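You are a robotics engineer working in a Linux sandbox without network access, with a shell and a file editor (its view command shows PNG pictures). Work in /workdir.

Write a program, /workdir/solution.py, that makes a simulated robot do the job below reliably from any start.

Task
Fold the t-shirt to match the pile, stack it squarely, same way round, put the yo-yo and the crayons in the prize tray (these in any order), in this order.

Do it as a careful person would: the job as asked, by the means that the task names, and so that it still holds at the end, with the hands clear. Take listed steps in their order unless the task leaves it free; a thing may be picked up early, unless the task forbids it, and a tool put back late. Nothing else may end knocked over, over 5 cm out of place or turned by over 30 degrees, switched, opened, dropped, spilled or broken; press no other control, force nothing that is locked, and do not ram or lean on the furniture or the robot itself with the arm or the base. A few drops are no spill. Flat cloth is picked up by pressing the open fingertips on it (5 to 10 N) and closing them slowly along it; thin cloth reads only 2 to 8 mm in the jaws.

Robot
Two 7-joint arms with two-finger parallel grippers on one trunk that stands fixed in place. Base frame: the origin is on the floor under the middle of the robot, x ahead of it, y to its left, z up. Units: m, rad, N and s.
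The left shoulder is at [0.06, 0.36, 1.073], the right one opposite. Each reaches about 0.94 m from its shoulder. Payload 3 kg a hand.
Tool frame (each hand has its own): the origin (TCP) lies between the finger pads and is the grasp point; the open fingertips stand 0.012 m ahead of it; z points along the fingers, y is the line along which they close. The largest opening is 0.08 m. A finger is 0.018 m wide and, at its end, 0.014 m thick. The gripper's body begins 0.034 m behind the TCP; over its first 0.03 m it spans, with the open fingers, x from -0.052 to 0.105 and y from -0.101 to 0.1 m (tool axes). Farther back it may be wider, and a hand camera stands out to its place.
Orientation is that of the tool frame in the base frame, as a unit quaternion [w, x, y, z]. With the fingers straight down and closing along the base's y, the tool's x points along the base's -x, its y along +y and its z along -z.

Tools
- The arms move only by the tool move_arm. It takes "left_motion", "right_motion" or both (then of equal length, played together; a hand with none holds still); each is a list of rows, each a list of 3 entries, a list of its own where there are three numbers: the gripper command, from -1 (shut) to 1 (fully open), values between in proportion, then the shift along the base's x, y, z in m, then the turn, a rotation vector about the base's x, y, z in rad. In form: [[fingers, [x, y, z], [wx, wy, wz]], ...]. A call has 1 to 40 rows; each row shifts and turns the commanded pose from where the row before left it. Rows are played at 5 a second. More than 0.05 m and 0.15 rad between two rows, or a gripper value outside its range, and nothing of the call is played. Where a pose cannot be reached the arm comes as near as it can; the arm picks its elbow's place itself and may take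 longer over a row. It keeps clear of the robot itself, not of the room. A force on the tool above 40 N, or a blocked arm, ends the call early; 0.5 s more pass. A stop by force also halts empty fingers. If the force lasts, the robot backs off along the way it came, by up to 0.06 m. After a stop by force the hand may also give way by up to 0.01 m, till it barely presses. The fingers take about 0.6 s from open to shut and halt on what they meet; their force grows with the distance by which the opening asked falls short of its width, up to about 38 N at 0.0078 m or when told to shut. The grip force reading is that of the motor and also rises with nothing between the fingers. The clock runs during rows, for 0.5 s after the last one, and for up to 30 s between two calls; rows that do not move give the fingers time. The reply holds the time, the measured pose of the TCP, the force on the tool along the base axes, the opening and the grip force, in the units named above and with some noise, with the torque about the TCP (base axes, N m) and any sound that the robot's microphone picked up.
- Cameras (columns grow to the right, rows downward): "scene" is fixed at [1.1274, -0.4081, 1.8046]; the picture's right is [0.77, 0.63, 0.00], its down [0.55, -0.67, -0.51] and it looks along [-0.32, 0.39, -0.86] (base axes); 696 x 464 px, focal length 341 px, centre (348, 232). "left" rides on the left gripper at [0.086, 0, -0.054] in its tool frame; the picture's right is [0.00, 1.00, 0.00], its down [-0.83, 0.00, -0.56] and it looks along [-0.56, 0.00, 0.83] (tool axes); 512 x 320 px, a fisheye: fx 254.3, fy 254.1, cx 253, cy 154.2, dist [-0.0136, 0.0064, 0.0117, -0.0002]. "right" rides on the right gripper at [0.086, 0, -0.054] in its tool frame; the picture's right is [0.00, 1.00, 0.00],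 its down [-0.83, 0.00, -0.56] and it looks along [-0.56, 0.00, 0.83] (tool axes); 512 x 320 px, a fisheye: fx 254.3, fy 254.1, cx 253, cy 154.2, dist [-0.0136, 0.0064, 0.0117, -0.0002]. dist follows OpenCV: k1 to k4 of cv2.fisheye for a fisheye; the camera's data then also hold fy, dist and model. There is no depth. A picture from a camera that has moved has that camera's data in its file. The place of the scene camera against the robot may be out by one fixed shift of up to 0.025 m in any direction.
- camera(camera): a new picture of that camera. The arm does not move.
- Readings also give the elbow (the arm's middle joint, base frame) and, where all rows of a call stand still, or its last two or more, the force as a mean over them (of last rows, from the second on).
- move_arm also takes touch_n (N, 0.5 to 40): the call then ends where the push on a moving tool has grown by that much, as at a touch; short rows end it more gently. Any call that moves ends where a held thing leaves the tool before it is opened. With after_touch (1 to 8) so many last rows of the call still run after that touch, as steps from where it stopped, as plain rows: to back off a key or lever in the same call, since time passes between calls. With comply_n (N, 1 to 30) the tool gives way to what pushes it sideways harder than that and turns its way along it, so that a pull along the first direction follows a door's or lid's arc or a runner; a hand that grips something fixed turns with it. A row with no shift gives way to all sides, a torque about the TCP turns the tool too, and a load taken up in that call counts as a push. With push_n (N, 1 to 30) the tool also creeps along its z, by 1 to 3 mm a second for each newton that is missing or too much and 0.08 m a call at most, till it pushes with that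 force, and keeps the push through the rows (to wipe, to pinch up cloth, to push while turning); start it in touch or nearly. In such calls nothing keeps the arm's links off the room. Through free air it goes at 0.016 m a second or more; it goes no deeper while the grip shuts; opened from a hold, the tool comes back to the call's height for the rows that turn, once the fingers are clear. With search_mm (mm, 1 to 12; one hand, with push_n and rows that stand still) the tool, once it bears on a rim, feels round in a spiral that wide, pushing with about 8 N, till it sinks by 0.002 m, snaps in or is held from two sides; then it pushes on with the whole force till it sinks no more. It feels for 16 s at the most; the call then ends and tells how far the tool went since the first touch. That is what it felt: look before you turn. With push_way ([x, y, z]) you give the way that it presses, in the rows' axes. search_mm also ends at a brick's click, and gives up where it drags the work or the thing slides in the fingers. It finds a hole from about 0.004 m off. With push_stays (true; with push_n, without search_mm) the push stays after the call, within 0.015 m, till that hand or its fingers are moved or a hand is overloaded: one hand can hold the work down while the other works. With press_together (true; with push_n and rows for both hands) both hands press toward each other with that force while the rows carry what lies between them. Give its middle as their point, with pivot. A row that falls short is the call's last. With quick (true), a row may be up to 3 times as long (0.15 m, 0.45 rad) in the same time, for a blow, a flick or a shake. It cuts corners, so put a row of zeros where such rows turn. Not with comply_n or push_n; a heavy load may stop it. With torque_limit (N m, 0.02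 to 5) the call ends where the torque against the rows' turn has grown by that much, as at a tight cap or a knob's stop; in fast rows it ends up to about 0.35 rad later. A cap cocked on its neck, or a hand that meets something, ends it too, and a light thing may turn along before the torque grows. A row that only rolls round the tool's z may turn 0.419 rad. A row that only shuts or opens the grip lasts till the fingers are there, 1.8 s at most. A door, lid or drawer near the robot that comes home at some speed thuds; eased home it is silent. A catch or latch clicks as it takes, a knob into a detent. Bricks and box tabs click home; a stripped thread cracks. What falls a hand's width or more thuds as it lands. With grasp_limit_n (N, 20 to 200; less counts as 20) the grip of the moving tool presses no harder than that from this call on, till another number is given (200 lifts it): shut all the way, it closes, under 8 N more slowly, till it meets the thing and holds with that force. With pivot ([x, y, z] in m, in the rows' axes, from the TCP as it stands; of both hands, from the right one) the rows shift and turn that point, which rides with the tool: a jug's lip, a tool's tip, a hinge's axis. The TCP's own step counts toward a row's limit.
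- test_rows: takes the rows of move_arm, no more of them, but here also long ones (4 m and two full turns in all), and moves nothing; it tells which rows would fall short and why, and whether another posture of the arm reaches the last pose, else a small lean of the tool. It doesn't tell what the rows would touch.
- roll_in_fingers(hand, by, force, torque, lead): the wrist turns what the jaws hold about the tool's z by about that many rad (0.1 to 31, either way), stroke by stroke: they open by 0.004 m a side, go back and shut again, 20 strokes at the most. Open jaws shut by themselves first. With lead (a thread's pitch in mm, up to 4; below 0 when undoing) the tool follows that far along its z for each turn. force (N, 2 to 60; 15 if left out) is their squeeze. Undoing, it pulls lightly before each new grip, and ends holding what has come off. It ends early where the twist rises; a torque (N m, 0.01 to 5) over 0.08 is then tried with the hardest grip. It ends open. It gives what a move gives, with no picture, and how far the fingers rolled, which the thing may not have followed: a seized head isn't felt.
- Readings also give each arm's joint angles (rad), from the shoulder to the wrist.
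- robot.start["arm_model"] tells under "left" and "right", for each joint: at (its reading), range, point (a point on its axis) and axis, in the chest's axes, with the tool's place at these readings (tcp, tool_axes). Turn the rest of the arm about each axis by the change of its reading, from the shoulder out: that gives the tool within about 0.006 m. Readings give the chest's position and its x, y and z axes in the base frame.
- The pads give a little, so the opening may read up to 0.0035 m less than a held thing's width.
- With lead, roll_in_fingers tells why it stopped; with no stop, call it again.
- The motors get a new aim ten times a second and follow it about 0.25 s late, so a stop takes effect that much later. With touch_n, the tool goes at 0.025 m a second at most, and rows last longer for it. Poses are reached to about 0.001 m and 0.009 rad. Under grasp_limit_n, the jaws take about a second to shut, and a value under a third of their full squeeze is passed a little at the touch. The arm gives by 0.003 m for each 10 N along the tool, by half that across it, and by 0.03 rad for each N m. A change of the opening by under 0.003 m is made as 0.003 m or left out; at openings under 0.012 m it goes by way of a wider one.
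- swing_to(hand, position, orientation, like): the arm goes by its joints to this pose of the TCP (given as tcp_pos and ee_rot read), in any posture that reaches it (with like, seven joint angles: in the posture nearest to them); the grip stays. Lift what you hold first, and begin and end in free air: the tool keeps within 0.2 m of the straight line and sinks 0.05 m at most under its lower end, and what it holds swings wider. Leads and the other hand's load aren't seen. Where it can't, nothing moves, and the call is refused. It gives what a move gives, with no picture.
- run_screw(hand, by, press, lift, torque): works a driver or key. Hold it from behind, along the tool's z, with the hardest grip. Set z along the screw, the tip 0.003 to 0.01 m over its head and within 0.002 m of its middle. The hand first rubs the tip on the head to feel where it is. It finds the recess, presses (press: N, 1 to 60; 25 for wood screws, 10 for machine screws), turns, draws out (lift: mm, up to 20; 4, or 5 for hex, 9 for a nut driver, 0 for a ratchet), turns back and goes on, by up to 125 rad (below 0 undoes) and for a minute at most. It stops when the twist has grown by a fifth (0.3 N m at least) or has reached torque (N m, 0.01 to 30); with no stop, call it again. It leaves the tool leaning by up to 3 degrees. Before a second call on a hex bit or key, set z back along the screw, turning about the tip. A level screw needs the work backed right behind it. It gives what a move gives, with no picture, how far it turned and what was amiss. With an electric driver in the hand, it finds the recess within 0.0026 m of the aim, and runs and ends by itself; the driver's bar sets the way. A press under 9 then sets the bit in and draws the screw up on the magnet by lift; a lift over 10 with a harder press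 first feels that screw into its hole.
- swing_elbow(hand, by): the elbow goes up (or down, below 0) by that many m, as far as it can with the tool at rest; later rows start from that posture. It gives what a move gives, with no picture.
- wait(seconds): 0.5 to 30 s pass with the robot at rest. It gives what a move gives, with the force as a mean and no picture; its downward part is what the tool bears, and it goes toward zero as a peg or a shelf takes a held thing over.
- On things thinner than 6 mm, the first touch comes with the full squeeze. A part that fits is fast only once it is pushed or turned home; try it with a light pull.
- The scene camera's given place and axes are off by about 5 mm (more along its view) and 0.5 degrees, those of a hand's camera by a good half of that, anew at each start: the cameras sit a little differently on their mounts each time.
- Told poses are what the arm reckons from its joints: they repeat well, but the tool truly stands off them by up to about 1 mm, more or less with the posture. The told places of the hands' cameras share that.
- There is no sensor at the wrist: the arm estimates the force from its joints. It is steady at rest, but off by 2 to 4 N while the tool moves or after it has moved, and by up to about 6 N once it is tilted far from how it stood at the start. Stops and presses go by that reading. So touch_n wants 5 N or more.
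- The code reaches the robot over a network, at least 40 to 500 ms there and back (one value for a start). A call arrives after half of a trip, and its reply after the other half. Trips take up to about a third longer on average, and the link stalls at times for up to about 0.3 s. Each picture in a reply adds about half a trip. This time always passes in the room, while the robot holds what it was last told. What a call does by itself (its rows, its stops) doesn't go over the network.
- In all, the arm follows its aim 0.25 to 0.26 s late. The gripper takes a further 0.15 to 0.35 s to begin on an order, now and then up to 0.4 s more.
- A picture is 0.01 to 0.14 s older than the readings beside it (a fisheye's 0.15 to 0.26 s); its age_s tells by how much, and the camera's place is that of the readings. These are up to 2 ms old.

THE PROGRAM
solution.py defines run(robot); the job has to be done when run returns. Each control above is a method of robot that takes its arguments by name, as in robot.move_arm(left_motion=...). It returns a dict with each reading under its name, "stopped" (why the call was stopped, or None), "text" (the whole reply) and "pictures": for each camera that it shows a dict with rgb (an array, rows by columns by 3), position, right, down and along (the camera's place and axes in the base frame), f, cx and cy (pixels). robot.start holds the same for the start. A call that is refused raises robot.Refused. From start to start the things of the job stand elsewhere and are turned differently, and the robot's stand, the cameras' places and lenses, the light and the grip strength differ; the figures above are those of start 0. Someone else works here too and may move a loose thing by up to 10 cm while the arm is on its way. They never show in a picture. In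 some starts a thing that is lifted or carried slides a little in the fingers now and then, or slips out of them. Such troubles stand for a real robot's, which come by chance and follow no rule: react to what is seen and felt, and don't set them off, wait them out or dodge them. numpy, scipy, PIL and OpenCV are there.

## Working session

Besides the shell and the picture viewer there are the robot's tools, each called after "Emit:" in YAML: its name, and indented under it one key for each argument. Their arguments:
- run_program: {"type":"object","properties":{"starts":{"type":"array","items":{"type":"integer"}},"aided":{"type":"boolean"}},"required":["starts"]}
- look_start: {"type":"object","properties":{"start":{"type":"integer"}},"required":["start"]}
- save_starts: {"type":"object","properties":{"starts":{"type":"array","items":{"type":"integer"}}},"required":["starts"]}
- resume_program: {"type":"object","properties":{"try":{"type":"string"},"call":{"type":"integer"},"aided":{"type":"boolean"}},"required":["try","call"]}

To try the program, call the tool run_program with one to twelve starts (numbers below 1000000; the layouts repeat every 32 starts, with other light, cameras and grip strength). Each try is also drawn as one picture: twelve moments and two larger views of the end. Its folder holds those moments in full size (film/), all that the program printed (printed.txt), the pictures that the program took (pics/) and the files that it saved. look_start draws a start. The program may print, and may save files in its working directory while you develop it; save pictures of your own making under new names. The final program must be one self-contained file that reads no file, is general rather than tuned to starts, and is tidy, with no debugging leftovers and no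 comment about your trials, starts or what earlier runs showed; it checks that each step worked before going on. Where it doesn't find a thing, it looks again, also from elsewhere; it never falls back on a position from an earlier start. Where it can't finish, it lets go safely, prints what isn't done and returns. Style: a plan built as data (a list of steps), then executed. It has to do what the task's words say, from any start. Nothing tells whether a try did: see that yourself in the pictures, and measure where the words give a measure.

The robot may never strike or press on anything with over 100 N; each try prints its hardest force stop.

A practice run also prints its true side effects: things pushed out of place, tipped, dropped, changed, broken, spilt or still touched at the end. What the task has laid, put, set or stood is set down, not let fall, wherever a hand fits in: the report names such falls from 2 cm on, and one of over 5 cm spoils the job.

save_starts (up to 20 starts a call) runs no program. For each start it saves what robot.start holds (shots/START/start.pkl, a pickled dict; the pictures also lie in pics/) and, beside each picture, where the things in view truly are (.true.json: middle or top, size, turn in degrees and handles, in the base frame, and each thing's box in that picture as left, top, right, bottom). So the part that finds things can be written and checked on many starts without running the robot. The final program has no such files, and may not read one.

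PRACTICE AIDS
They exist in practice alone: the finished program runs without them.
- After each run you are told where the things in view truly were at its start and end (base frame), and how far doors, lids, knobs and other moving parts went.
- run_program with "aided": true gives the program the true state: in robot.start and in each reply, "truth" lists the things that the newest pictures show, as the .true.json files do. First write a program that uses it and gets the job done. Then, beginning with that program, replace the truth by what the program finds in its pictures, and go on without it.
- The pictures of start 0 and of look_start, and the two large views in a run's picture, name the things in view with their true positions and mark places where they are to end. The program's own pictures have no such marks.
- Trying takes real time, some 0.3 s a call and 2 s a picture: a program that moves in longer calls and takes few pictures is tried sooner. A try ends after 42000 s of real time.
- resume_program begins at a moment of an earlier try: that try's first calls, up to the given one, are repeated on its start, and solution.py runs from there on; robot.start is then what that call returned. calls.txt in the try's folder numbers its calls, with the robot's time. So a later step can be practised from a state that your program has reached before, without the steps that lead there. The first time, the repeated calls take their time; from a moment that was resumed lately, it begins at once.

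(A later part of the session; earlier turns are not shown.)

```bash
cd /workdir; sed -n 251,292p runs/048_start406/log.txt | cut -c1-210; sed -n 404,420p runs/048_start406/log.txt | cut -c1-210; cat dev/raw.py
```

```text
plan (np.float64(0.009474173228803777), 'right', array([ 0.639, -0.417,  0.76 ,  2.618,  0.   , -0.   ]), array([ 0.655, -0.565,  0.764,  1.745,  0.   , -0.   ]))
carry yo-yo right [ 0.639 -0.417  0.76   2.618  0.    -0.   ] [ 0.655 -0.565  0.764  1.745  0.    -0.   ]
179 travel     t=460.1 r=2293 l [ 0.42   0.58   1.25  -0.002 -0.198  0.002] F[-0.6, 2.2, -1.0] w49.7 q[-0.2 -0.3 -0.2  1.9 -0.2  1.7 -0.4] r [ 0.64  -0.418  0.82   2.613  0.006 -0.002] F[-0.2, -0.5, 1.1] w79.9 
180 carry      t=464.0 r=2296 r [ 0.638 -0.416  0.759  2.624 -0.005  0.003] F[-0.2, 0.1, 0.1] w79.9 q[-0.5  0.7  0.4  2.  -0.5  0.5 -2.4]  
181 p045_right
   between 170 0
182 carry      t=466.3 r=2299 r [ 0.638 -0.416  0.759  2.622 -0.003  0.003] F[-0.1, 0.0, 0.2] w54.0 q[-0.5  0.7  0.4  2.  -0.5  0.5 -2.4]  
183 carry      t=469.5 r=2304 r [ 0.652 -0.534  0.805  1.933 -0.003  0.002] F[-0.3, 0.3, 1.7] w46.7 q[-0.6  0.6  0.3  1.9 -0.3  0.6 -2. ] stopped in row 12 (right hand): the held thing left the tool; the comm 
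trouble a move ended early (stopped in row 12 (right hand): the held thing left the tool; the commanded pose is now the measured one)
184 touch_down t=473.1 r=2308 r [ 0.652 -0.534  0.784  1.932 -0.004  0.001] F[0.7, 0.5, -0.7] w0.0 q[-0.6  0.7  0.3  1.9 -0.3  0.6 -2. ] stopped in row 15 (right hand): the force on the tool changed by as mu 
185 touch_down t=474.4 r=2310 r [ 0.653 -0.534  0.784  1.932 -0.003  0.002] F[0.0, 0.5, 0.0] w0.0 q[-0.6  0.7  0.3  1.9 -0.3  0.6 -2. ] stopped in row 3 (right hand): the force on the tool changed by as muc 
186 let_go     t=475.7 r=2311 r [ 0.653 -0.534  0.784  1.932 -0.003  0.002] F[-0.5, 0.0, 0.1] w20.0 q[-0.6  0.7  0.3  1.9 -0.3  0.6 -2. ]  
187 let_go     t=477.0 r=2313 r [ 0.652 -0.533  0.833  1.932 -0.004  0.001] F[0.0, 0.1, 1.1] w20.0 q[-0.6  0.6  0.3  2.  -0.3  0.7 -2. ]  
STEP put the yo-yo in the tray
188 travel     t=481.6 r=2317 l [ 0.42   0.58   1.25  -0.002 -0.198  0.002] F[-1.7, 1.2, -1.3] w49.7 q[-0.2 -0.3 -0.2  1.9 -0.2  1.7 -0.4] r [ 0.712 -0.602  0.983 -0.    -0.332 -0.002] F[1.0, 0.3, -0.9] w79.9 q
189 p046_right
   found tray Box(centre=array([ 0.66 , -0.607]), size=array([0.174, 0.122]), angle=np.float64(1.7126933779683855))
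190 travel     t=484.4 r=2319 l [ 0.42   0.58   1.25   0.002 -0.2   -0.004] F[0.4, 0.7, -1.9] w49.7 q[-0.2 -0.3 -0.2  1.9 -0.2  1.7 -0.4] r [ 0.699 -0.417  0.98   0.    -0.368 -0.004] F[1.7, -0.2, -0.4] w79.9 q
191 p047_right
   found yo-yo Box(centre=array([ 0.64 , -0.496]), size=array([0.053, 0.05 ]), angle=np.float64(1.5707963267948966))
192 travel     t=486.4 r=2322 l [ 0.42   0.58   1.25   0.002 -0.2   -0.004] F[0.1, 0.0, -1.3] w49.7 q[-0.2 -0.3 -0.2  1.9 -0.2  1.7 -0.4] r [ 0.701 -0.496  0.98   0.002 -0.364  0.006] F[0.9, 0.0, -0.3] w79.9 q[
193 p048_right
   found yo-yo Box(centre=array([ 0.642, -0.496]), size=array([0.05 , 0.047]), angle=np.float64(3.141592653589793))
plan (np.float64(0.011332617653186692), 'right', array([ 0.642, -0.496,  0.76 , -0.   , -0.2  ,  0.   ]), array([ 0.655, -0.575,  0.764, -1.556, -0.003,  0.2  ]))
carry yo-yo right [ 0.642 -0.496  0.76  -0.    -0.2    0.   ] [ 0.655 -0.575  0.764 -1.556 -0.003  0.2  ]
194 travel     t=490.0 r=2327 l [ 0.42   0.58   1.25  -0.006 -0.196  0.007] F[-0.1, 1.1, 0.6] w49.7 q[-0.2 -0.3 -0.2  1.9 -0.2  1.7 -0.4] r [ 0.655 -0.497  0.819  0.002 -0.206 -0.002] F[0.8, -0.8, 0.0] w79.9 q[
195 carry      t=493.9 r=2330 r [ 0.642 -0.494  0.759  0.002 -0.2   -0.006] F[0.4, -1.1, 0.3] w79.9 q[-0.2  0.7  0.   1.8 -0.1  0.8 -0.2]  
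196 p049_right
   between 152 0
197 carry      t=499.8 r=2339 r [ 0.642 -0.495  0.759 -0.004 -0.196  0.002] F[0.8, 0.8, 0.0] w56.7 q[-0.2  0.7  0.   1.8 -0.1  0.8 -0.2]  
198 carry      t=506.1 r=2417 r [ 0.654 -0.575  0.806 -1.549 -0.002  0.204] F[-0.4, -0.2, -2.2] w56.7 q[-0.3  0.7 -0.1  1.8  0.4  0.8  0.9]  
199 set_down   t=508.6 r=2464 r [ 0.655 -0.576  0.793 -1.552 -0.027  0.198] F[1.7, 1.2, 2.9] w56.7 q[-0.3  0.7 -0.1  1.8  0.4  0.8  0.9] stopped in row 9 (right hand): the force on the tool changed by as muc 
200 set_down   t=509.9 r=2486 r [ 0.662 -0.58   0.804 -1.561  0.012  0.203] F[0.1, 0.8, -0.5] w56.7 q[-0.3  0.7 -0.1  1.8  0.4  0.8  0.9]  
201 set_down   t=511.9 r=2513 r [ 0.663 -0.581  0.796 -1.561 -0.005  0.197] F[1.8, -0.8, 3.4] w56.7 q[-0.3  0.7 -0.1  1.8  0.4  0.8  0.9] stopped in row 7 (right hand): the force on the tool changed by as muc 
202 set_down   t=513.3 r=2529 r [ 0.649 -0.582  0.804 -1.549  0.012  0.201] F[0.3, 1.4, -0.9] w56.7 q[-0.3  0.7 -0.1  1.8  0.4  0.8  0.9]  
203 set_down   t=515.3 r=2563 r [ 0.65  -0.583  0.797 -1.554 -0.004  0.195] F[0.4, 0.4, 2.7] w56.7 q[-0.3  0.7 -0.1  1.8  0.4  0.8  0.9] stopped in row 7 (right hand): the force on the tool changed by as muc 
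204 carry      t=521.7 r=2624 r [ 0.642 -0.496  0.819  0.    -0.21   0.024] F[0.6, -0.3, -2.1] w56.7 q[-0.3  0.6  0.   1.8 -0.1  0.9 -0.2]  
trouble something is in the way of the yo-yo
205 touch_down t=530.9 r=2640 r [ 0.643 -0.496  0.759 -0.002 -0.204  0.006] F[0.6, 0.2, -0.4] w56.4 q[-0.2  0.7  0.   1.8 -0.1  0.8 -0.2] stopped in row 40 (right hand): the force on the tool changed by as mu 
206 touch_down t=532.2 r=2642 r [ 0.642 -0.495  0.76   0.    -0.208  0.01 ] F[0.3, 0.0, -0.2] w56.4 q[-0.2  0.7  0.   1.8 -0.1  0.8 -0.2] stopped in row 2 (right hand): the force on the tool changed by as muc 
207 let_go     t=533.4 r=2643 r [ 0.642 -0.496  0.76   0.002 -0.211  0.026] F[1.1, 0.8, 2.1] w76.1 q[-0.3  0.7  0.   1.8 -0.1  0.8 -0.2]  
208 let_go     t=534.6 r=2644 r [ 0.642 -0.495  0.81   0.004 -0.211  0.028] F[-0.6, -1.5, -0.6] w76.4 q[-0.3  0.6  0.   1.8 -0.1  0.9 -0.2]  
plan (np.float64(0.011120063505950663), 'right', array([ 0.642, -0.486,  0.76 ,  0.262, -0.29 , -0.078]), array([ 0.655, -0.57 ,  0.764,  0.702, -0.229, -0.194]))
carry yo-yo right [ 0.642 -0.486  0.76   0.262 -0.29  -0.078] [ 0.655 -0.57   0.764  0.702 -0.229 -0.194]
289 travel     t=754.2 r=3576 l [ 0.42  0.58  1.25  0.   -0.2   0.  ] F[-2.0, 1.8, -1.3] w49.7 q[-0.2 -0.3 -0.2  1.9 -0.2  1.7 -0.4] r [ 0.659 -0.482  0.816  0.262 -0.294 -0.075] F[0.0, -0.6, 0.4] w79.9 q[-0.1 
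290 carry      t=757.9 r=3579 r [ 0.643 -0.486  0.761  0.259 -0.285 -0.078] F[1.4, -0.5, 1.2] w79.9 q[-0.2  0.8 -0.   1.8 -0.1  0.9 -0.3]  
291 p064_right
   between 162 0
292 carry      t=763.8 r=3587 r [ 0.643 -0.486  0.761  0.259 -0.286 -0.076] F[0.7, -0.3, -0.3] w57.0 q[-0.2  0.8 -0.   1.8 -0.1  0.9 -0.3]  
293 carry      t=767.8 r=3592 r [ 0.654 -0.571  0.805  0.702 -0.23  -0.2  ] F[1.0, -0.9, -2.3] w57.0 q[-0.2  0.7 -0.   1.7 -0.3  0.9 -0.8]  
294 set_down   t=772.0 r=3598 r [ 0.654 -0.57   0.762  0.704 -0.229 -0.197] F[0.6, -0.8, -1.5] w57.0 q[-0.2  0.8 -0.   1.7 -0.3  0.8 -0.8]  
295 carry      t=773.2 r=3599 r [ 0.655 -0.57   0.762  0.704 -0.225 -0.191] F[1.3, -0.3, -0.5] w67.0 q[-0.3  0.8 -0.   1.7 -0.3  0.8 -0.8]  
296 carry      t=774.7 r=3601 r [ 0.654 -0.57   0.825  0.704 -0.225 -0.19 ] F[0.6, -0.5, -0.9] w67.0 q[-0.3  0.7 -0.   1.7 -0.3  0.9 -0.8]  
297 travel     t=777.3 r=3603 l [ 0.42   0.58   1.25  -0.    -0.2    0.002] F[0.4, 0.8, 0.3] w49.7 q[-0.2 -0.3 -0.2  1.9 -0.2  1.7 -0.4] r [ 0.711 -0.598  0.98   0.    -0.376  0.002] F[0.5, 0.4, -1.8] w79.9 q[-
298 p065_right
299 travel     t=780.1 r=3605 l [ 0.419  0.581  1.25  -0.002 -0.204 -0.006] F[0.1, 2.9, -0.2] w49.7 q[-0.2 -0.3 -0.2  1.9 -0.2  1.7 -0.4] r [ 0.661 -0.555  1.225  0.    -0.162 -0.006] F[1.0, 0.1, -0.9] w79.9 q[
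300 p066_right
   found tray Box(centre=array([ 0.725, -0.654]), size=array([0.173, 0.12 ]), angle=np.float64(2.2794226133422493))
301 travel     t=782.8 r=3608 l [ 0.42   0.58   1.25  -0.002 -0.196 -0.006] F[1.6, 0.6, -0.7] w49.7 q[-0.2 -0.3 -0.2  1.9 -0.2  1.7 -0.4] r [ 0.734 -0.625  0.994  0.002 -0.164  0.004] F[0.2, -0.9, -0.5] w79.9 q
"""raw.py run n... : raw hand pictures -> tmp/m.png"""
import cv2,glob,sys,numpy as np
ims=[]
for f in [f for n in sys.argv[2:] for f in glob.glob(f'/workdir/runs/{sys.argv[1]}/pics/{int(n):03d}_*.png')]:
    im=cv2.imread(f); cv2.putText(im,f.split('/')[-1],(5,15),0,.5,(0,255,255)); ims.append(cv2.resize(im,(400,250),interpolation=cv2.INTER_AREA))
c=min(3,len(ims)); ims+=[0*ims[0]]*(-len(ims)%c); cv2.imwrite('/workdir/tmp/m.png',np.vstack([np.hstack(ims[i:i+c]) for i in range(0,len(ims),c)]))
```

View /workdir/runs/048_start406/film.png

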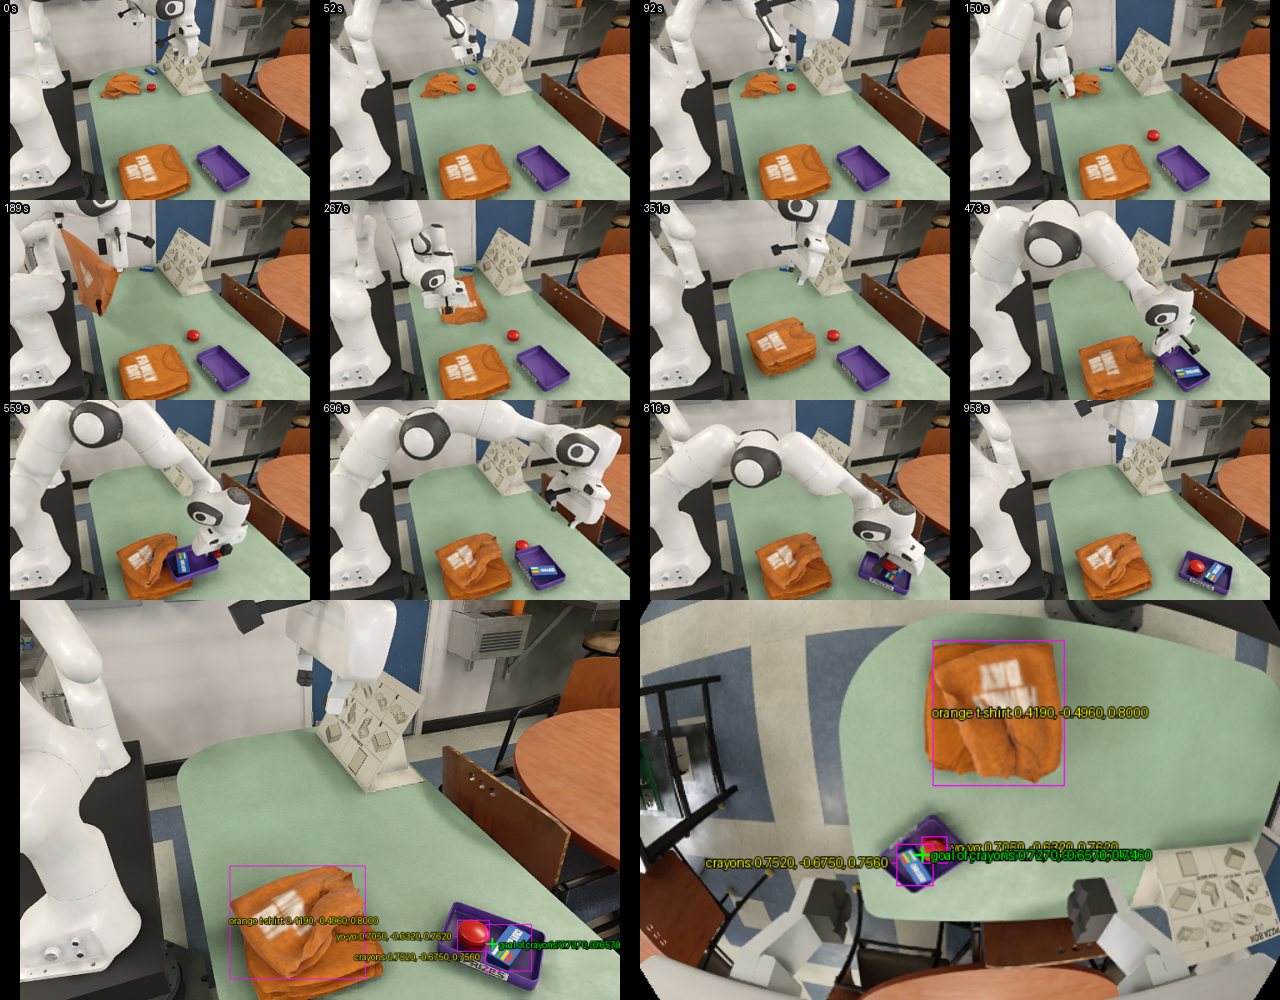

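```bash
cd /workdir; cat src/d_table.py
```

```text
# ---------------------------------------------------------------- what is on the table

TOYS = ('crayons', 'yo-yo')
HEIGHT = {'yo-yo': 0.032, 'crayons': 0.02, 'tray': 0.03}
LEAST_AREA = {'yo-yo': 0.0012, 'crayons': 0.0015, 'tray': 0.01, 'cloth': 0.012}


def things_in(view, kind, region):
    """The blobs of one kind within a region, with their prints and highlights filled in."""
    mask = view[kind] & region
    if kind != 'cloth':
        mask = ~opened(~mask, 0.015)
    return blobs(opened(ndimage.binary_fill_holes(mask), 1.5 * CELL), LEAST_AREA[kind])


def wholly_seen(blob, view):
    return view['seen'][depth(blob) > -0.008].all()


def gripper_skin(gap):
    """Points on the fingers and on the gripper's body, in the tool's axes."""
    fingers = product((-0.011, 0.011), np.outer((1, -1), (gap / 2, gap / 2 + 0.016)).ravel(), (FINGERTIP,))
    body = product(np.linspace(-0.052, 0.105, 12), np.linspace(-0.1, 0.1, 11), (-0.034, -0.1))
    return np.array([*fingers, *body])


class Table:
    """The table top and the things on it, from pictures taken high above it."""

    def __init__(self, pictures, z):
        self.pictures, self.z = pictures, z
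        views = [picture.from_above(z) for picture in pictures]
        bare, legible, seen = (np.sum([view[kind] for view in views], 0) for kind in ('table', 'legible', 'seen'))
        found = blobs(opened(bare > legible / 2, 0.01), 0.1)
        if not found:
            raise Trouble('no table in sight')
        self.extent = Box.around(GRID[found[0]]).facing(0)
        beyond = self.extent.outside(GRID)
        self.top = hull(blobs(opened((bare > 0) & (beyond < 0), 0.01), 0.1)[0])
        self.things = {}
        for picture in pictures:
            self.note(picture, picture.from_above(z + 0.02))
        known = np.any([view[kind] for view in views for kind in LEAST_AREA], 0)
        unknown = (beyond < -0.01) & ~known & (bare == 0) & (seen > 0)
        unknown &= depth(unknown & (legible > 0)) > -0.03
        self.from_edge = depth(self.top)
        standing = [hull(blob) for blob in blobs(opened(unknown, 0.025), 0.015) if self.from_edge[blob].max() > 0.03]
        self.from_fixtures = -depth(np.any([np.zeros_like(unknown), *standing], 0))
        self.fixtures = self.from_fixtures < 0  #dbg
        self.pile_height, self.pile_topping = 0.06, 0

    def note(self, picture, view):
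        """Keeps, for each thing, the sighting from most nearly above it."""
        found = [(kind, blob) for kind in HEIGHT for blob in things_in(view, kind, self.top)[:1]]
        for blob in things_in(view, 'cloth', self.top)[:2]:
            square = blob.sum() * CELL ** 2 > 0.85 * Box.around(GRID[blob]).size.prod()
            found.append(('pile' if square else 'shirt', blob))
        for name, blob in found:
            box = Box.around(GRID[blob])
            box.slant = length(box.centre - picture.position[:2]) + (not wholly_seen(blob, view))
            if name not in self.things or box.slant < self.things[name].slant:
                self.things[name] = box

    def room(self, points, ignore=()):
        """How far each point is from the table's edge and from the things on it."""
        gaps = [box.outside(points) - 0.02 * (name == 'pile')
                for name, box in self.things.items() if name != 'shirt' and name not in ignore]
        return np.min([sample(self.from_edge, points), sample(self.from_fixtures, points), *gaps], 0)

    def relief(self, points, ignore=()):
        """How high things stand at each point."""
        heights = [np.clip(3.2 * (0.005 - sample(self.from_fixtures, points)), 0, 0.3)]
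        for name, height in {**HEIGHT, 'pile': self.pile_height + self.pile_topping}.items():
            if name in self.things and name not in ignore:
                beyond = self.things[name].outside(points[..., :2])
                heights.append(height * ((beyond < 0.003) & ((beyond > -0.008) | (name != 'tray'))))
        return np.max(heights, 0)

    def clash(self, pose, gap, ignore=(), shifts=np.zeros(3)):
        """How deep the gripper would stand in things, at the pose or at each shift from it."""
        skin = gripper_skin(gap) @ tool_axes(pose).T + pose[:3] + shifts[..., None, :]
        heights = self.relief(skin, ignore)
        return np.max((self.z + heights - skin[..., 2]) * (heights > 0), -1, initial=0)

    def best_site(self, cloth, holds, angles, near, ignore=(), extra_cost=None):
        """Where a piece of work fits: the cloth's points on free table, each hold (hand, point, reach) within reach.

        The angles come in order of preference. Returns the misfit, and the place and angle of the work's axes."""
        origins = GRID[::6, ::6][self.from_edge[::6, ::6] > -0.1]
        sites = []
        for angle in angles:
            cramped = np.maximum(0.025 - self.room(origins[:, None] + turned(cloth, angle), ignore), 0)
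            misfit = cramped.max(1) + 60 * cramped.max(1) ** 2 + 3 * cramped.mean(1)
            misfit += 0.02 * length(origins + turned(cloth.mean(0), angle) - near) + 0.02 * abs(angle - angles[0])
            if extra_cost:
                misfit += extra_cost(origins, angle)
            for hand, point, reach in holds:
                places = origins + turned(point, angle)
                spare = reach_to_spare(hand, places, reach)
                misfit += (1.5 if reach == RAISED_REACH else 5) * np.maximum(0.01 - spare, 0)
                misfit += 0.15 * np.maximum(0.07 - spare, 0)
                if reach != RAISED_REACH:
                    clearance = 0.1 if reach == LEANING_REACH else 0.08
                    hemmed_in = np.maximum(clearance - sample(self.from_fixtures, places), 0)
                    misfit += (6 if reach == FAR_HAND_REACH else 2) * hemmed_in
                    misfit += sum(0.3 * np.maximum(0.1 - self.things[toy].outside(places), 0)
                                  for toy in TOYS if toy not in ignore)
            sites.append((misfit.min(), origins[misfit.argmin()], angle))
        return min(sites, key=lambda site: site[0])


def angles_about(angle, play, step=0.15):
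    return angle + np.array(sorted(np.arange(-round(play / step), round(play / step) + 1) * step, key=abs))
```

```bash
cd /workdir; cat src/i_plan.py; cat src/c_arms.py
```

```text
# ---------------------------------------------------------------- the plan

@dataclass
class Step:
    """One step of the job. After a failure, mend runs and the plan goes on from so many steps back.

    When the tries are used up, or the clock is past the step's patience (s), the job goes on if the step is not
    vital; otherwise only the steps that tidy up follow."""
    aim: str
    action: Callable
    tries: int = 3
    back: int = 0
    mend: Callable = None
    vital: bool = True
    tidies: bool = False
    patience: float = np.inf


PLAN = [
    Step('find the things on the table', Job.survey, tries=2),
    Step('feel the height of the table', Job.feel_table),
    Step('measure the pile', Job.measure_pile),
    Step('choose where to spread the shirt', Job.choose_work_area, tries=1),
    Step('move the toys out of the way', Job.clear_work_area, tries=5, mend=Job.find_toys, vital=False),
    Step('lay the shirt flat', Job.lay_flat, tries=4, patience=800),
    Step('fold its sides under', Job.fold_sides, tries=4, back=1, patience=750),
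    Step('see that they are even', Job.check_strip, tries=4, back=2, patience=750),
    Step('slide the pile to where both hands reach it', Job.fetch_pile, mend=Job.see_pile),
    Step('fold the shirt in half onto the pile', Job.stack, back=2, patience=800),
    Step('see that it lies neatly', Job.check_stack, back=5, mend=Job.unstack, vital=False, patience=650),
    Step('bring the tray within reach', Job.draw_tray_in, tries=1, vital=False),
    Step('slide the pile back', Job.return_pile, tries=5, mend=Job.find_pile_again, vital=False, tidies=True),
    *(Step(f'put the {toy} in the tray', partial(Job.put_in_tray, name=toy), tries=8, vital=False) for toy in TOYS),
    Step('see that both toys lie in the tray', Job.check_tray, tries=2, back=2, vital=False),
    Step('take the hands away', Job.withdraw, tidies=True),
]


def attempt(job, action):
    """Returns whether the action worked. If not, whatever the reason, the hands have let go."""
    try:
        action(job)
        return True
    except Exception as trouble:
        print('Trouble:', trouble)
        log('trouble', trouble); isinstance(trouble, Trouble) or print(__import__('traceback').format_exc()[-600:])  #dbg
        with suppress(Trouble, job.arms.robot.Refused):
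            job.back_off()
        return False


def run(robot):
    job, failures, done = Job(robot), Counter(), {}
    index, given_up = 0, False
    while index < len(PLAN):
        step = PLAN[index]
        log('STEP', step.aim)  #dbg
        done[step.aim] = (step.tidies or not given_up) and attempt(job, step.action)
        if not done[step.aim] and (step.tidies or not given_up):
            failures[index] += 1
            if failures[index] % step.tries and job.arms.reading['clock'] < step.patience:
                if not step.mend or attempt(job, step.mend) or not job.on_pile:
                    index -= step.back
                continue
            given_up = given_up or step.vital
        index += 1
    undone = [aim for aim in done if not done[aim]]
    print('Not done: ' + '; '.join(undone) if undone else 'All done.')
# ---------------------------------------------------------------- the arms
# A pose is [x, y, z, yaw, lean x, lean y]. At yaw 0 the jaws close along y and the camera is on the robot's side;
# the lean is how far, and which way, the fingers point away from straight down.

SIDE = {'left': 1, 'right': -1}
OTHER = {'left': 'right', 'right': 'left'}
SHOULDER = {hand: np.array([0.06, 0.36 * side, 1.073]) for hand, side in SIDE.items()}
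WRIST_BACK, WRIST_ASIDE = 0.207, 0.088
EASY_STRETCH, UTMOST_STRETCH, SAFE_STRETCH = (0.26, 0.695), (0.26, 0.714), (0.24, 0.715)
UPRIGHT_REACH, LEANING_REACH, RAISED_REACH = (0.31, 0.78), (0.22, 0.85), (0.2, 0.89)
NEAR_HAND_REACH, FAR_HAND_REACH, STACKING_REACH = (0.33, 0.85), (0.25, 0.77), (0.23, 0.85)
YAW_MIDDLE, YAW_PLAY = -0.785, 2.65
FINGERTIP, WIDE_OPEN = 0.012, 0.08
CAMERA_PLACE, CAMERA_SIGHT = np.array([0.086, 0, -0.054]), unit([-0.36, 0, 0.93])
HAND_BALLS = np.array([[0, 0.065, -0.065], [0, -0.065, -0.065], [0.07, 0, -0.065], [0, 0, -0.14], [0, 0, -0.25]])
BALL_RADII = np.array([0.07, 0.07, 0.07, 0.09, 0.17])
ROW_TIME, OUT_OF_REACH = 0.2, 'out of reach'
LOOKOUT = {hand: np.array([0.52, 0.36 * side, 1.33, 0, -0.42, 0]) for hand, side in SIDE.items()}
ASIDE = {hand: np.array([0.42, 0.58 * side, 1.25, 0, -0.2, 0]) for hand, side in SIDE.items()}


def tool_axes(pose):
    turn = Rotation.from_rotvec([pose[5], -pose[4], 0]) * Rotation.from_rotvec([0, 0, pose[3]])
    return turn.as_matrix() * [-1, 1, -1]


def overstretch(hand, position, leans, limits=EASY_STRETCH):
    """How much too near to the shoulder, or too far from it, the wrist would be."""
    tilt = length(leans)[..., None]
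    fingers = np.concatenate([leans * np.sinc(tilt / np.pi), -np.cos(tilt)], -1)
    arm = position - WRIST_BACK * fingers - SHOULDER[hand]
    stretch = np.hypot((arm * fingers).sum(-1), length(np.cross(arm, fingers)) - WRIST_ASIDE)
    return np.maximum(np.maximum(limits[0] - stretch, stretch - limits[1]), 0)


def pose_at(hand, position, yaw, lean=(0, 0), level=False, limits=EASY_STRETCH):
    """A pose with as little added lean as the reach asks for. A level one keeps both fingertips equally high."""
    position = np.asarray(position, float)
    direction = way(yaw) if level else unit((position - SHOULDER[hand])[:2])
    added = np.linspace(-1.2, 1.2, 241)
    leans = lean + added[:, None] * direction
    allowed = (length(leans) <= max(0.8, length(lean))) & ((leans @ direction <= 0.43) | (not level))
    cost = overstretch(hand, position, leans, limits) + 1e-3 * np.abs(added) + ~allowed
    return np.r_[position, yaw, leans[cost.argmin()]]


def reach_to_spare(hand, points, reach=LEANING_REACH):
    radius = length(np.asarray(points)[..., :2] - SHOULDER[hand][:2])
    return np.minimum(radius - reach[0], reach[1] - radius)


def middle_yaw(hand, position):
    return bearing(position[..., :2] - SHOULDER[hand][:2]) + SIDE[hand] * YAW_MIDDLE


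def yaws_for(hand, position, closing):
    """The yaws within the wrist's range at which the jaws close along the given line."""
    middle = middle_yaw(hand, position)
    offsets = wrap(bearing(closing) + np.array([np.pi, -np.pi]) / 2 - middle)
    return middle + offsets[np.abs(offsets) < YAW_PLAY]


def hand_balls(path):
    """The room that a hand and its wrist want at each pose, as the middles of some balls."""
    return np.array([pose[:3] + HAND_BALLS @ tool_axes(pose).T for pose in path])


def crowding(one, other):
    return np.max(BALL_RADII + BALL_RADII[:, None] - length(one[:, None] - other[:, :, None]), initial=0)


def viewing_pose(hand, target, height):
    """The hand's camera looks at the target from that height: from straight above, or as nearly as the arm reaches."""
    for share in np.arange(0, 0.7, 0.02):
        eye = target + at_height(share * (SHOULDER[hand] - target), height)
        lean = np.array([np.arctan2(target[0] - eye[0], height) + np.arcsin(CAMERA_SIGHT[0]), 0])
        position = eye - tool_axes(np.r_[eye, 0, lean]) @ CAMERA_PLACE
        if not overstretch(hand, position, lean, (0, EASY_STRETCH[1])):
            break
    return pose_at(hand, position, 0, lean)


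def shifted(hand, pose, by):
    return pose_at(hand, pose[:3] + by, pose[3], pose[4:])


class Arms:
    def __init__(self, robot):
        self.robot, self.reading, self.casts = robot, robot.start, {}
        self.gap = {hand: self.width(hand) for hand in SIDE}
        self.gap = {h: 0. if robot.start[h + '_grasp_force'] > 3 else self.gap[h] for h in SIDE}; self.calls = self.shots = 0; self.t0 = time.time(); self.truth = {}  #dbg

    def width(self, hand):
        return self.reading[hand + '_gripper_width']

    def pose(self, hand):
        position = np.array(self.reading[hand + '_tcp_pos'])
        axes = Rotation.from_quat(np.roll(self.reading[hand + '_ee_rot'], -1)).as_matrix()
        lean = axes[:2, 2] / np.sinc(np.arccos(np.clip(-axes[2, 2], -1, 1)) / np.pi)
        yaw = bearing(-Rotation.from_rotvec([-lean[1], lean[0], 0]).apply(axes[:, 0]))
        middle = middle_yaw(hand, position)
        return np.r_[position, middle + wrap(yaw - middle), lean]

    def rows(self, hand, poses):
        axes = [tool_axes(pose) for pose in poses]
        fingers = float(np.clip(2 * self.gap[hand] / WIDE_OPEN - 1, -1, 1))
        return [[fingers, (poses[i + 1] - poses[i])[:3].tolist(),
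                 Rotation.from_matrix(axes[i + 1] @ axes[i].T).as_rotvec().tolist()] for i in range(len(poses) - 1)]

    def play(self, rows, **options):
        """Returns why the rows were cut short, if they were."""
        for first in range(0, max(map(len, rows.values())), 40):
            motions = {hand + '_motion': own[first:first + 40] for hand, own in rows.items()}
            self.reading = self.robot.move_arm(**motions, **options)
            d = self.reading; self.calls += 1; log('%3d %-10s t=%.1f r=%.0f' % (self.calls, [n for n in (sys._getframe(k).f_code.co_name for k in range(2, 7)) if n not in ('play', 'follow', 'move', 'jaws', '<listcomp>')][0][:10], d['clock'], time.time() - self.t0), *['%s %s F%s w%.1f q%s' % (h[0], self.pose(h), d[h + '_contact_force'], d[h + '_gripper_width'] * 1e3, np.round(d[h + '_joint angles'], 1)) for h in rows], (d['stopped'] or '')[:70], [l[:260] for l in d['text'].split('\n') if 'reach' in l or 'sound' in l or 'thud' in l] or '')  #dbg
            if self.reading['stopped'] or OUT_OF_REACH in self.reading['text']:
                return self.reading['stopped'] or OUT_OF_REACH
        return None

    def move(self, paths, speed=0.22, ease=1, **options):
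        """The hands go together through their poses. Ease is the number of rows over which the speed changes."""
        paths = {hand: np.atleast_2d(path) for hand, path in paths.items()}
        count = max(map(len, paths.values()))
        stops = np.stack([np.vstack([self.pose(hand), path] + [path[-1]] * (count - len(path)))
                          for hand, path in paths.items()], 1)
        track = [stops[:1]] * ease
        for start, end in zip(stops, stops[1:]):
            step = end - start
            seconds = max(length(step[:, :3]).max() / speed, length(step[:, 3:] * [1, 1.2, 1.2]).max() / 0.65, ROW_TIME)
            track.append(np.linspace(start, end, int(np.ceil(seconds / ROW_TIME)) + 1)[1:])
        track = np.concatenate(track + [stops[-1:]] * (ease - 1))
        track = np.array([track[i:i + ease].mean(0) for i in range(len(track) - ease + 1)])
        track = np.array([[pose_at(hand, pose[:3], pose[3], pose[4:], limits=SAFE_STRETCH)
                           for hand, pose in zip(paths, poses)] for poses in track])
        for _ in range(3):
            stopped = self.follow(list(paths), track, **options)
            now = np.array([self.pose(hand) for hand in paths])
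            reached = length((track - now)[..., :3]).sum(1).argmin()
            if stopped != OUT_OF_REACH or reached > len(track) - 3:
                break
            track = np.concatenate([[now], track[reached + 2:]])
        if not options and length((track[-1] - now)[:, :3]).max() > 0.015:
            raise Trouble(f'a move ended early ({stopped})')
        return stopped

    def follow(self, hands, track, **options):
        """Plays a track of poses, with any step that is too long for a row split up."""
        steps = np.diff(track, axis=0)
        sizes = np.maximum(length(steps[..., :3]) / 0.049, length(steps[..., 3:] * [1, 1.2, 1.2]) / 0.135).max(1)
        pieces = [np.linspace(start, end, int(size) + 2)[1:] for start, end, size in zip(track, track[1:], sizes)]
        track = np.concatenate([track[:1], *pieces])
        return self.play({hand: self.rows(hand, track[:, i]) for i, hand in enumerate(hands)}, **options)

    def shortfall(self, paths):
        """By how much the arms would miss these poses, going there from where they are. An idle one goes aside."""
        motions, count = {}, max(map(len, paths.values()))
        for hand in SIDE:
            path = paths.get(hand, [ASIDE[hand]] * count)
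            approach = np.linspace(self.pose(hand), shifted(hand, path[0], [0, 0, 0.12]), 7)
            approach[1:] = [pose_at(hand, pose[:3], pose[3], pose[4:]) for pose in approach[1:]]
            motions[hand + '_motion'] = self.rows(hand, [*approach, *path])
        misses = re.findall(r'short by (\S+) m and (\S+) rad', (text := self.robot.test_rows(**motions)['text']))
        self.calls += 1; log('%3d test' % self.calls, [p[0][3:] for p in paths.values()], text[:170].replace('\n', '|'))  #dbg
        return max((float(metres) + 0.1 * float(angle) for metres, angle in misses), default=float('short' in text))

    def jaws(self, hands, gap, **options):
        self.gap.update(dict.fromkeys(hands, gap))
        self.play({hand: self.rows(hand, [self.pose(hand)] * 2) for hand in hands}, **options)

    def touch_down(self, hand, distance, force=6):
        """Lowers the hand; returns whether it met something. One stop may be noise, so it takes two at one height."""
        lowest, last = self.pose(hand) - [0, 0, distance, 0, 0, 0], np.inf
        while self.move({hand: lowest}, speed=0.008, touch_n=force):
            if last - self.pose(hand)[2] < 0.002:
                return True
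            last = self.pose(hand)[2]
        return False

    def travel(self, goals, safe_z):
        """Through free air: up to the safe height, across, and down. Hands that are close draw apart to turn."""
        def ways_out(poses):
            between = np.sum([SIDE[hand] * at_height(pose, 0) for hand, pose in poses.items()], 0)
            apart = unit(between) * max(0, 0.36 - length(between)) / 2 * (len(poses) == 2)
            for hand, pose in poses.items():
                off_trunk = max(0, 0.3 - pose[0]) * (SIDE[hand] * pose[1] < 0.1)
                raised = shifted(hand, pose, [off_trunk, 0, max(0, safe_z - pose[2])])
                yield [raised, shifted(hand, raised, SIDE[hand] * apart)] if apart.any() else [raised]
        leaving, coming = ways_out({hand: self.pose(hand) for hand in goals}), ways_out(goals)
        self.move({hand: [*out, *back[::-1], goals[hand]] for hand, out, back in zip(goals, leaving, coming)}, ease=2)

    def untwist(self, hand):
        """With the hand in free air, brings a stray elbow back over the line from shoulder to hand."""
        joints, pose = self.reading[hand + '_joint angles'], self.pose(hand)
        swing = -SIDE[hand] * float(bearing(pose[:3] - SHOULDER[hand]))
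        if abs(joints[2]) > 0.55:
            like = [swing, 0, 0, joints[3], 0, joints[5], float(np.clip(swing + SIDE[hand] * pose[3], -2.8, 2.8))]
            with suppress(self.robot.Refused):
                self.calls += 1  #dbg
                self.reading = self.robot.swing_to(hand=hand, position=self.reading[hand + '_tcp_pos'],
                                                   orientation=self.reading[hand + '_ee_rot'], like=like)
            log('%3d untwist' % self.calls, hand, self.reading['clock'], np.round(joints, 1), np.round(self.reading[hand + '_joint angles'], 1), self.pose(hand) - pose, self.reading['stopped'])  #dbg

    def picture(self, hand):
        if self.width(hand) < WIDE_OPEN - 0.003:
            self.jaws([hand], WIDE_OPEN)
        reply = self.robot.camera(camera=hand)
        self.calls += 1; self.shots += 1; p = reply['pictures'][hand]; name = 'p%03d_%s' % (self.shots, hand); pickle.dump(dict(p, truth=reply.get('truth')), open(name + '.pkl', 'wb')); cv2.imwrite(name + '.png', p['rgb'][..., ::-1]); log('%3d' % self.calls, name, *[{k: v for k, v in t.items() if k not in ('name', 'box', 'corners')} for t in reply.get('truth') or [] if t['name'] == 'orange t-shirt'])  #dbg
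        picture = Picture(reply['pictures'][hand], self.casts.get(hand))
        self.casts[hand] = picture.cast
        return picture
```

```bash
cd /workdir; grep -n "STEP put the cray" runs/048_start409/log.txt | head -1; awk '/STEP put the crayons/{f=1} f' runs/048_start409/log.txt | grep -v "travel\|^[0-9]* p0" | cut -c1-190 | sed -n 1,95p
```

```text
181:STEP put the crayons in the tray
STEP put the crayons in the tray
   found tray Box(centre=array([ 0.806, -0.495]), size=array([0.17 , 0.123]), angle=np.float64(1.5707963267948966))
   found crayons Box(centre=array([0.618, 0.34 ]), size=array([0.095, 0.043]), angle=np.float64(0.5247957999292622))
plan (np.float64(0.012921145397208207), 'left', array([ 0.618,  0.34 ,  0.755,  0.525, -0.   , -0.   ]), array([ 0.58 , -0.2  ,  0.755,  0.576, -0.   , -0.   ]))
carry crayons left [ 0.618  0.34   0.755  0.525 -0.    -0.   ] [ 0.58  -0.2    0.755  0.576 -0.    -0.   ]
138 carry      t=380.7 r=2337 l [ 0.618  0.34   0.755  0.524 -0.001  0.002] F[0.4, 0.4, -0.2] w80.0 q[ 0.2  0.6 -0.1  2.1  0.2  0.4  0.4]  
   between 181 6
140 carry      t=383.7 r=2340 l [ 0.618  0.34   0.755  0.524 -0.001  0.002] F[0.1, 0.5, -0.1] w39.6 q[ 0.2  0.6 -0.1  2.1  0.2  0.4  0.4]  
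141 carry      t=385.8 r=2344 l [0.611 0.254 0.797 0.534 0.004 0.001] F[-0.1, -0.5, -1.4] w34.9 q[ 0.3  0.5 -0.1  2.2  0.1  0.5  0.6] stopped in row 7 (left hand): the held thing left the to
trouble a move ended early (stopped in row 7 (left hand): the held thing left the tool; the commanded pose is now the measured one)
142 touch_down t=392.1 r=2349 l [0.611 0.254 0.751 0.534 0.002 0.001] F[-0.3, 1.0, 0.8] w0.0 q[ 0.3  0.6 -0.1  2.1  0.2  0.4  0.6]  
143 let_go     t=393.3 r=2350 l [0.611 0.254 0.751 0.534 0.002 0.001] F[-0.3, 0.9, 1.0] w19.9 q[ 0.3  0.6 -0.1  2.1  0.2  0.4  0.6]  
144 let_go     t=394.6 r=2351 l [ 0.61   0.253  0.802  0.534  0.002 -0.001] F[0.4, -0.1, -0.8] w19.9 q[ 0.3  0.5 -0.1  2.2  0.1  0.5  0.6]  
STEP put the crayons in the tray
   found tray Box(centre=array([ 0.805, -0.495]), size=array([0.17, 0.12]), angle=np.float64(1.5707963267948966))
   found crayons Box(centre=array([0.611, 0.304]), size=array([0.095, 0.042]), angle=np.float64(0.46364759064071176))
plan (np.float64(0.0657896681176349), 'right', array([0.592, 0.295, 0.755, 3.605, 0.537, 0.268]), array([ 0.784, -0.462,  0.759,  3.003,  0.594, -0.083]))
carry crayons right [0.592 0.295 0.755 3.605 0.537 0.268] [ 0.784 -0.462  0.759  3.003  0.594 -0.083]
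150 carry      t=417.6 r=2374 r [0.591 0.296 0.755 3.602 0.538 0.268] F[0.8, -0.5, -0.1] w80.0 q[ 0.8  1.3  0.2  1.  -1.   0.5 -2. ]  
   between 202 7
152 carry      t=420.7 r=2377 r [0.591 0.296 0.755 3.602 0.537 0.27 ] F[1.1, -0.8, 0.0] w40.0 q[ 0.8  1.3  0.2  1.  -1.   0.5 -2. ]  
153 carry      t=422.6 r=2380 r [0.604 0.251 0.797 3.574 0.543 0.252] F[-0.1, 1.8, 0.2] w30.0 q[ 0.7  1.1  0.2  1.3 -1.   0.4 -2. ] stopped in row 5 (right hand): the held thing left the too
trouble a move ended early (stopped in row 5 (right hand): the held thing left the tool; the commanded pose is now the measured one)
154 touch_down t=429.5 r=2385 r [0.604 0.251 0.752 3.574 0.543 0.252] F[0.8, 0.4, 3.9] w0.0 q[ 0.7  1.2  0.2  1.2 -1.   0.4 -1.9] stopped in row 29 (right hand): the force on the tool change
155 touch_down t=430.4 r=2387 r [0.603 0.251 0.752 3.574 0.543 0.252] F[0.7, 0.6, 3.2] w0.0 q[ 0.7  1.2  0.2  1.2 -1.   0.4 -1.9]  
156 let_go     t=431.5 r=2387 r [0.603 0.251 0.752 3.574 0.543 0.252] F[0.8, 0.8, 2.8] w19.9 q[ 0.7  1.2  0.2  1.2 -1.   0.4 -1.9]  
157 let_go     t=432.9 r=2389 r [0.603 0.251 0.802 3.574 0.543 0.252] F[0.9, 1.3, -0.1] w19.9 q[ 0.7  1.1  0.2  1.3 -1.   0.4 -2. ]  
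STEP put the crayons in the tray
   found tray Box(centre=array([ 0.806, -0.495]), size=array([0.171, 0.121]), angle=np.float64(1.5904016573738948))
   found crayons Box(centre=array([0.614, 0.309]), size=array([0.095, 0.042]), angle=np.float64(0.3805063978590416))
plan (np.float64(0.06566489337044745), 'right', array([0.595, 0.301, 0.755, 3.522, 0.65 , 0.26 ]), array([ 0.784, -0.46 ,  0.759,  3.158,  0.7  ,  0.011]))
carry crayons right [0.595 0.301 0.755 3.522 0.65  0.26 ] [ 0.784 -0.46   0.759  3.158  0.7    0.011]
163 carry      t=457.6 r=2412 r [0.595 0.3   0.754 3.521 0.654 0.254] F[0.3, 1.4, 2.0] w79.6 q[ 0.9  1.3  0.   0.9 -1.   0.4 -1.8]  
   between 202 8
165 carry      t=460.6 r=2415 r [0.595 0.3   0.755 3.523 0.654 0.255] F[0.2, 1.6, 2.2] w40.0 q[ 0.9  1.3  0.   0.9 -1.   0.4 -1.8]  
166 carry      t=468.2 r=2426 r [ 0.751 -0.321  0.8    3.225  0.698  0.058] F[1.2, 1.8, 1.3] w20.3 q[-0.1  0.8  0.1  1.6 -2.5 -0.1 -0.8] stopped in row 32 (right hand): the held thing left t
trouble a move ended early (stopped in row 32 (right hand): the held thing left the tool; the commanded pose is now the measured one)
167 let_go     t=469.5 r=2427 r [ 0.751 -0.32   0.8    3.225  0.696  0.058] F[1.5, 1.1, 1.1] w40.2 q[-0.1  0.8  0.1  1.6 -2.5 -0.1 -0.8]  
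168 let_go     t=470.7 r=2428 r [ 0.75  -0.32   0.85   3.225  0.696  0.058] F[1.7, 0.9, 0.6] w40.2 q[-0.   0.7 -0.   1.6 -2.4 -0.2 -0.8]  
STEP put the crayons in the tray
   found tray Box(centre=array([ 0.805, -0.495]), size=array([0.17, 0.12]), angle=np.float64(1.5707963267948966))
   found crayons Box(centre=array([ 0.762, -0.275]), size=array([0.093, 0.059]), angle=np.float64(0.06656817487053888))
   found crayons Box(centre=array([ 0.766, -0.279]), size=array([0.093, 0.042]), angle=np.float64(0.07677188517247413))
plan (np.float64(0.26945475313576434), 'right', array([ 0.766, -0.279,  0.755,  0.077, -0.   , -0.   ]), array([ 0.68 , -0.22 ,  0.755,  0.014, -0.   , -0.   ]))
carry crayons right [ 0.766 -0.279  0.755  0.077 -0.    -0.   ] [ 0.68  -0.22   0.755  0.014 -0.    -0.   ]
178 carry      t=496.8 r=2455 r [ 0.767 -0.28   0.781  0.076  0.    -0.002] F[1.5, 0.1, 1.1] w80.0 q[-0.1  0.9  0.2  1.5 -0.3  0.8  0.2] stopped in row 12 (right hand): the force on the tool
   between 203 1
trouble the crayons is not between the fingers
STEP put the crayons in the tray
   found tray Box(centre=array([ 0.806, -0.495]), size=array([0.17 , 0.123]), angle=np.float64(1.5707963267948966))
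   found crayons Box(centre=array([ 0.766, -0.279]), size=array([0.093, 0.042]), angle=np.float64(0.08314123439356215))
plan (np.float64(0.26945383792212524), 'right', array([ 0.766, -0.279,  0.755,  0.083, -0.   , -0.   ]), array([ 0.68 , -0.22 ,  0.755,  0.014, -0.   , -0.   ]))
carry crayons right [ 0.766 -0.279  0.755  0.083 -0.    -0.   ] [ 0.68  -0.22   0.755  0.014 -0.    -0.   ]
185 carry      t=510.0 r=2471 r [ 0.767 -0.279  0.781  0.082  0.006 -0.004] F[0.7, 0.1, 1.3] w80.0 q[-0.1  0.9  0.2  1.5 -0.2  0.8  0.2] stopped in row 11 (right hand): the force on the tool
   between 203 2
trouble the crayons is not between the fingers
STEP put the crayons in the tray
   found tray Box(centre=array([ 0.806, -0.495]), size=array([0.17 , 0.123]), angle=np.float64(1.5707963267948966))
   found crayons Box(centre=array([ 0.766, -0.279]), size=array([0.094, 0.042]), angle=np.float64(0.06656816654816047))
plan (np.float64(0.2694896653503537), 'right', array([ 0.766, -0.279,  0.755,  0.067, -0.   , -0.   ]), array([ 0.68 , -0.22 ,  0.755,  0.014, -0.   , -0.   ]))
carry crayons right [ 0.766 -0.279  0.755  0.067 -0.    -0.   ] [ 0.68  -0.22   0.755  0.014 -0.    -0.   ]
192 carry      t=523.1 r=2485 r [ 0.766 -0.278  0.781  0.068  0.002  0.   ] F[-0.4, -0.2, -0.1] w80.0 q[-0.1  0.9  0.2  1.5 -0.2  0.8  0.2] stopped in row 11 (right hand): the force on the t
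   between 205 2
trouble the crayons is not between the fingers
STEP put the crayons in the tray
   found tray Box(centre=array([ 0.805, -0.495]), size=array([0.17, 0.12]), angle=np.float64(1.5707963267948966))
   found crayons Box(centre=array([ 0.766, -0.28 ]), size=array([0.094, 0.042]), angle=np.float64(0.06656816654816047))
plan (np.float64(0.2694741351063563), 'right', array([ 0.766, -0.28 ,  0.755,  0.067, -0.   , -0.   ]), array([ 0.68 , -0.22 ,  0.755,  0.014, -0.   , -0.   ]))
carry crayons right [ 0.766 -0.28   0.755  0.067 -0.    -0.   ] [ 0.68  -0.22   0.755  0.014 -0.    -0.   ]
199 carry      t=537.2 r=2502 r [ 0.767 -0.28   0.781  0.068  0.006 -0.006] F[-0.4, 0.0, -0.4] w80.0 q[-0.   0.9  0.2  1.5 -0.2  0.8  0.2] stopped in row 12 (right hand): the force on the to
   between 201 2
trouble the crayons is not between the fingers
STEP put the crayons in the tray
   found tray Box(centre=array([ 0.805, -0.495]), size=array([0.17, 0.12]), angle=np.float64(1.5707963267948966))
   found crayons Box(centre=array([ 0.766, -0.279]), size=array([0.094, 0.041]), angle=np.float64(0.07130746144503823))
plan (np.float64(0.2694663788333369), 'right', array([ 0.766, -0.279,  0.755,  0.071, -0.   , -0.   ]), array([ 0.68 , -0.22 ,  0.755,  0.014, -0.   , -0.   ]))
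carry crayons right [ 0.766 -0.279  0.755  0.071 -0.    -0.   ] [ 0.68  -0.22   0.755  0.014 -0.    -0.   ]
206 carry      t=551.2 r=2517 r [ 0.767 -0.278  0.781  0.07   0.002  0.   ] F[-0.9, 0.7, 1.9] w80.0 q[-0.   0.9  0.2  1.5 -0.2  0.8  0.2] stopped in row 11 (right hand): the force on the too
   between 202 2
trouble the crayons is not between the fingers
STEP put the yo-yo in the tray
   found tray Box(centre=array([ 0.806, -0.495]), size=array([0.171, 0.121]), angle=np.float64(1.590793662202787))
   found yo-yo Box(centre=array([ 0.782, -0.336]), size=array([0.05 , 0.048]), angle=np.float64(3.141592653589793))
plan (np.float64(0.002363826624649056), 'right', array([ 0.782, -0.336,  0.755,  1.309, -0.   , -0.   ]), array([ 0.805, -0.45 ,  0.759,  1.509, -0.   , -0.   ]))
carry yo-yo right [ 0.782 -0.336  0.755  1.309 -0.    -0.   ] [ 0.805 -0.45   0.759  1.509 -0.    -0.   ]
213 carry      t=566.1 r=2532 r [ 0.782 -0.336  0.756  1.305 -0.003  0.   ] F[0.6, 0.1, 0.3] w80.0 q[-0.2  1.   0.3  1.4 -0.4  0.8 -1.1]  
   between 181 0
215 carry      t=568.7 r=2535 r [ 0.782 -0.336  0.756  1.314 -0.003  0.   ] F[1.0, 0.4, 0.3] w53.2 q[-0.2  1.   0.3  1.4 -0.4  0.8 -1.1]  
216 carry      t=571.0 r=2538 r [ 0.792 -0.383  0.799  1.381  0.     0.   ] F[0.5, 1.5, -0.4] w43.3 q[-0.3  1.   0.4  1.4 -0.4  0.9 -1.2] stopped in row 8 (right hand): the held thing left t
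trouble a move ended early (stopped in row 8 (right hand): the held thing left the tool; the commanded pose is now the measured one)
217 touch_down t=574.7 r=2541 r [ 0.792 -0.382  0.781  1.381  0.     0.003] F[-0.6, 0.0, 1.1] w0.0 q[-0.3  1.   0.3  1.3 -0.4  0.9 -1.2] stopped in row 15 (right hand): the force on the tool
218 touch_down t=576.2 r=2543 r [ 0.793 -0.383  0.781  1.381  0.     0.003] F[-0.2, 0.5, 0.7] w0.0 q[-0.3  1.   0.3  1.3 -0.4  0.9 -1.2] stopped in row 4 (right hand): the force on the tool 
219 let_go     t=577.4 r=2544 r [ 0.792 -0.383  0.781  1.381  0.     0.003] F[0.3, 0.9, 0.1] w19.9 q[-0.3  1.   0.3  1.3 -0.4  0.9 -1.2]  
220 let_go     t=579.5 r=2546 r [ 0.792 -0.383  0.83   1.381  0.     0.003] F[-0.1, -0.1, -0.4] w19.9 q[-0.3  0.9  0.4  1.4 -0.4  0.9 -1.2]  
STEP put the yo-yo in the tray
```

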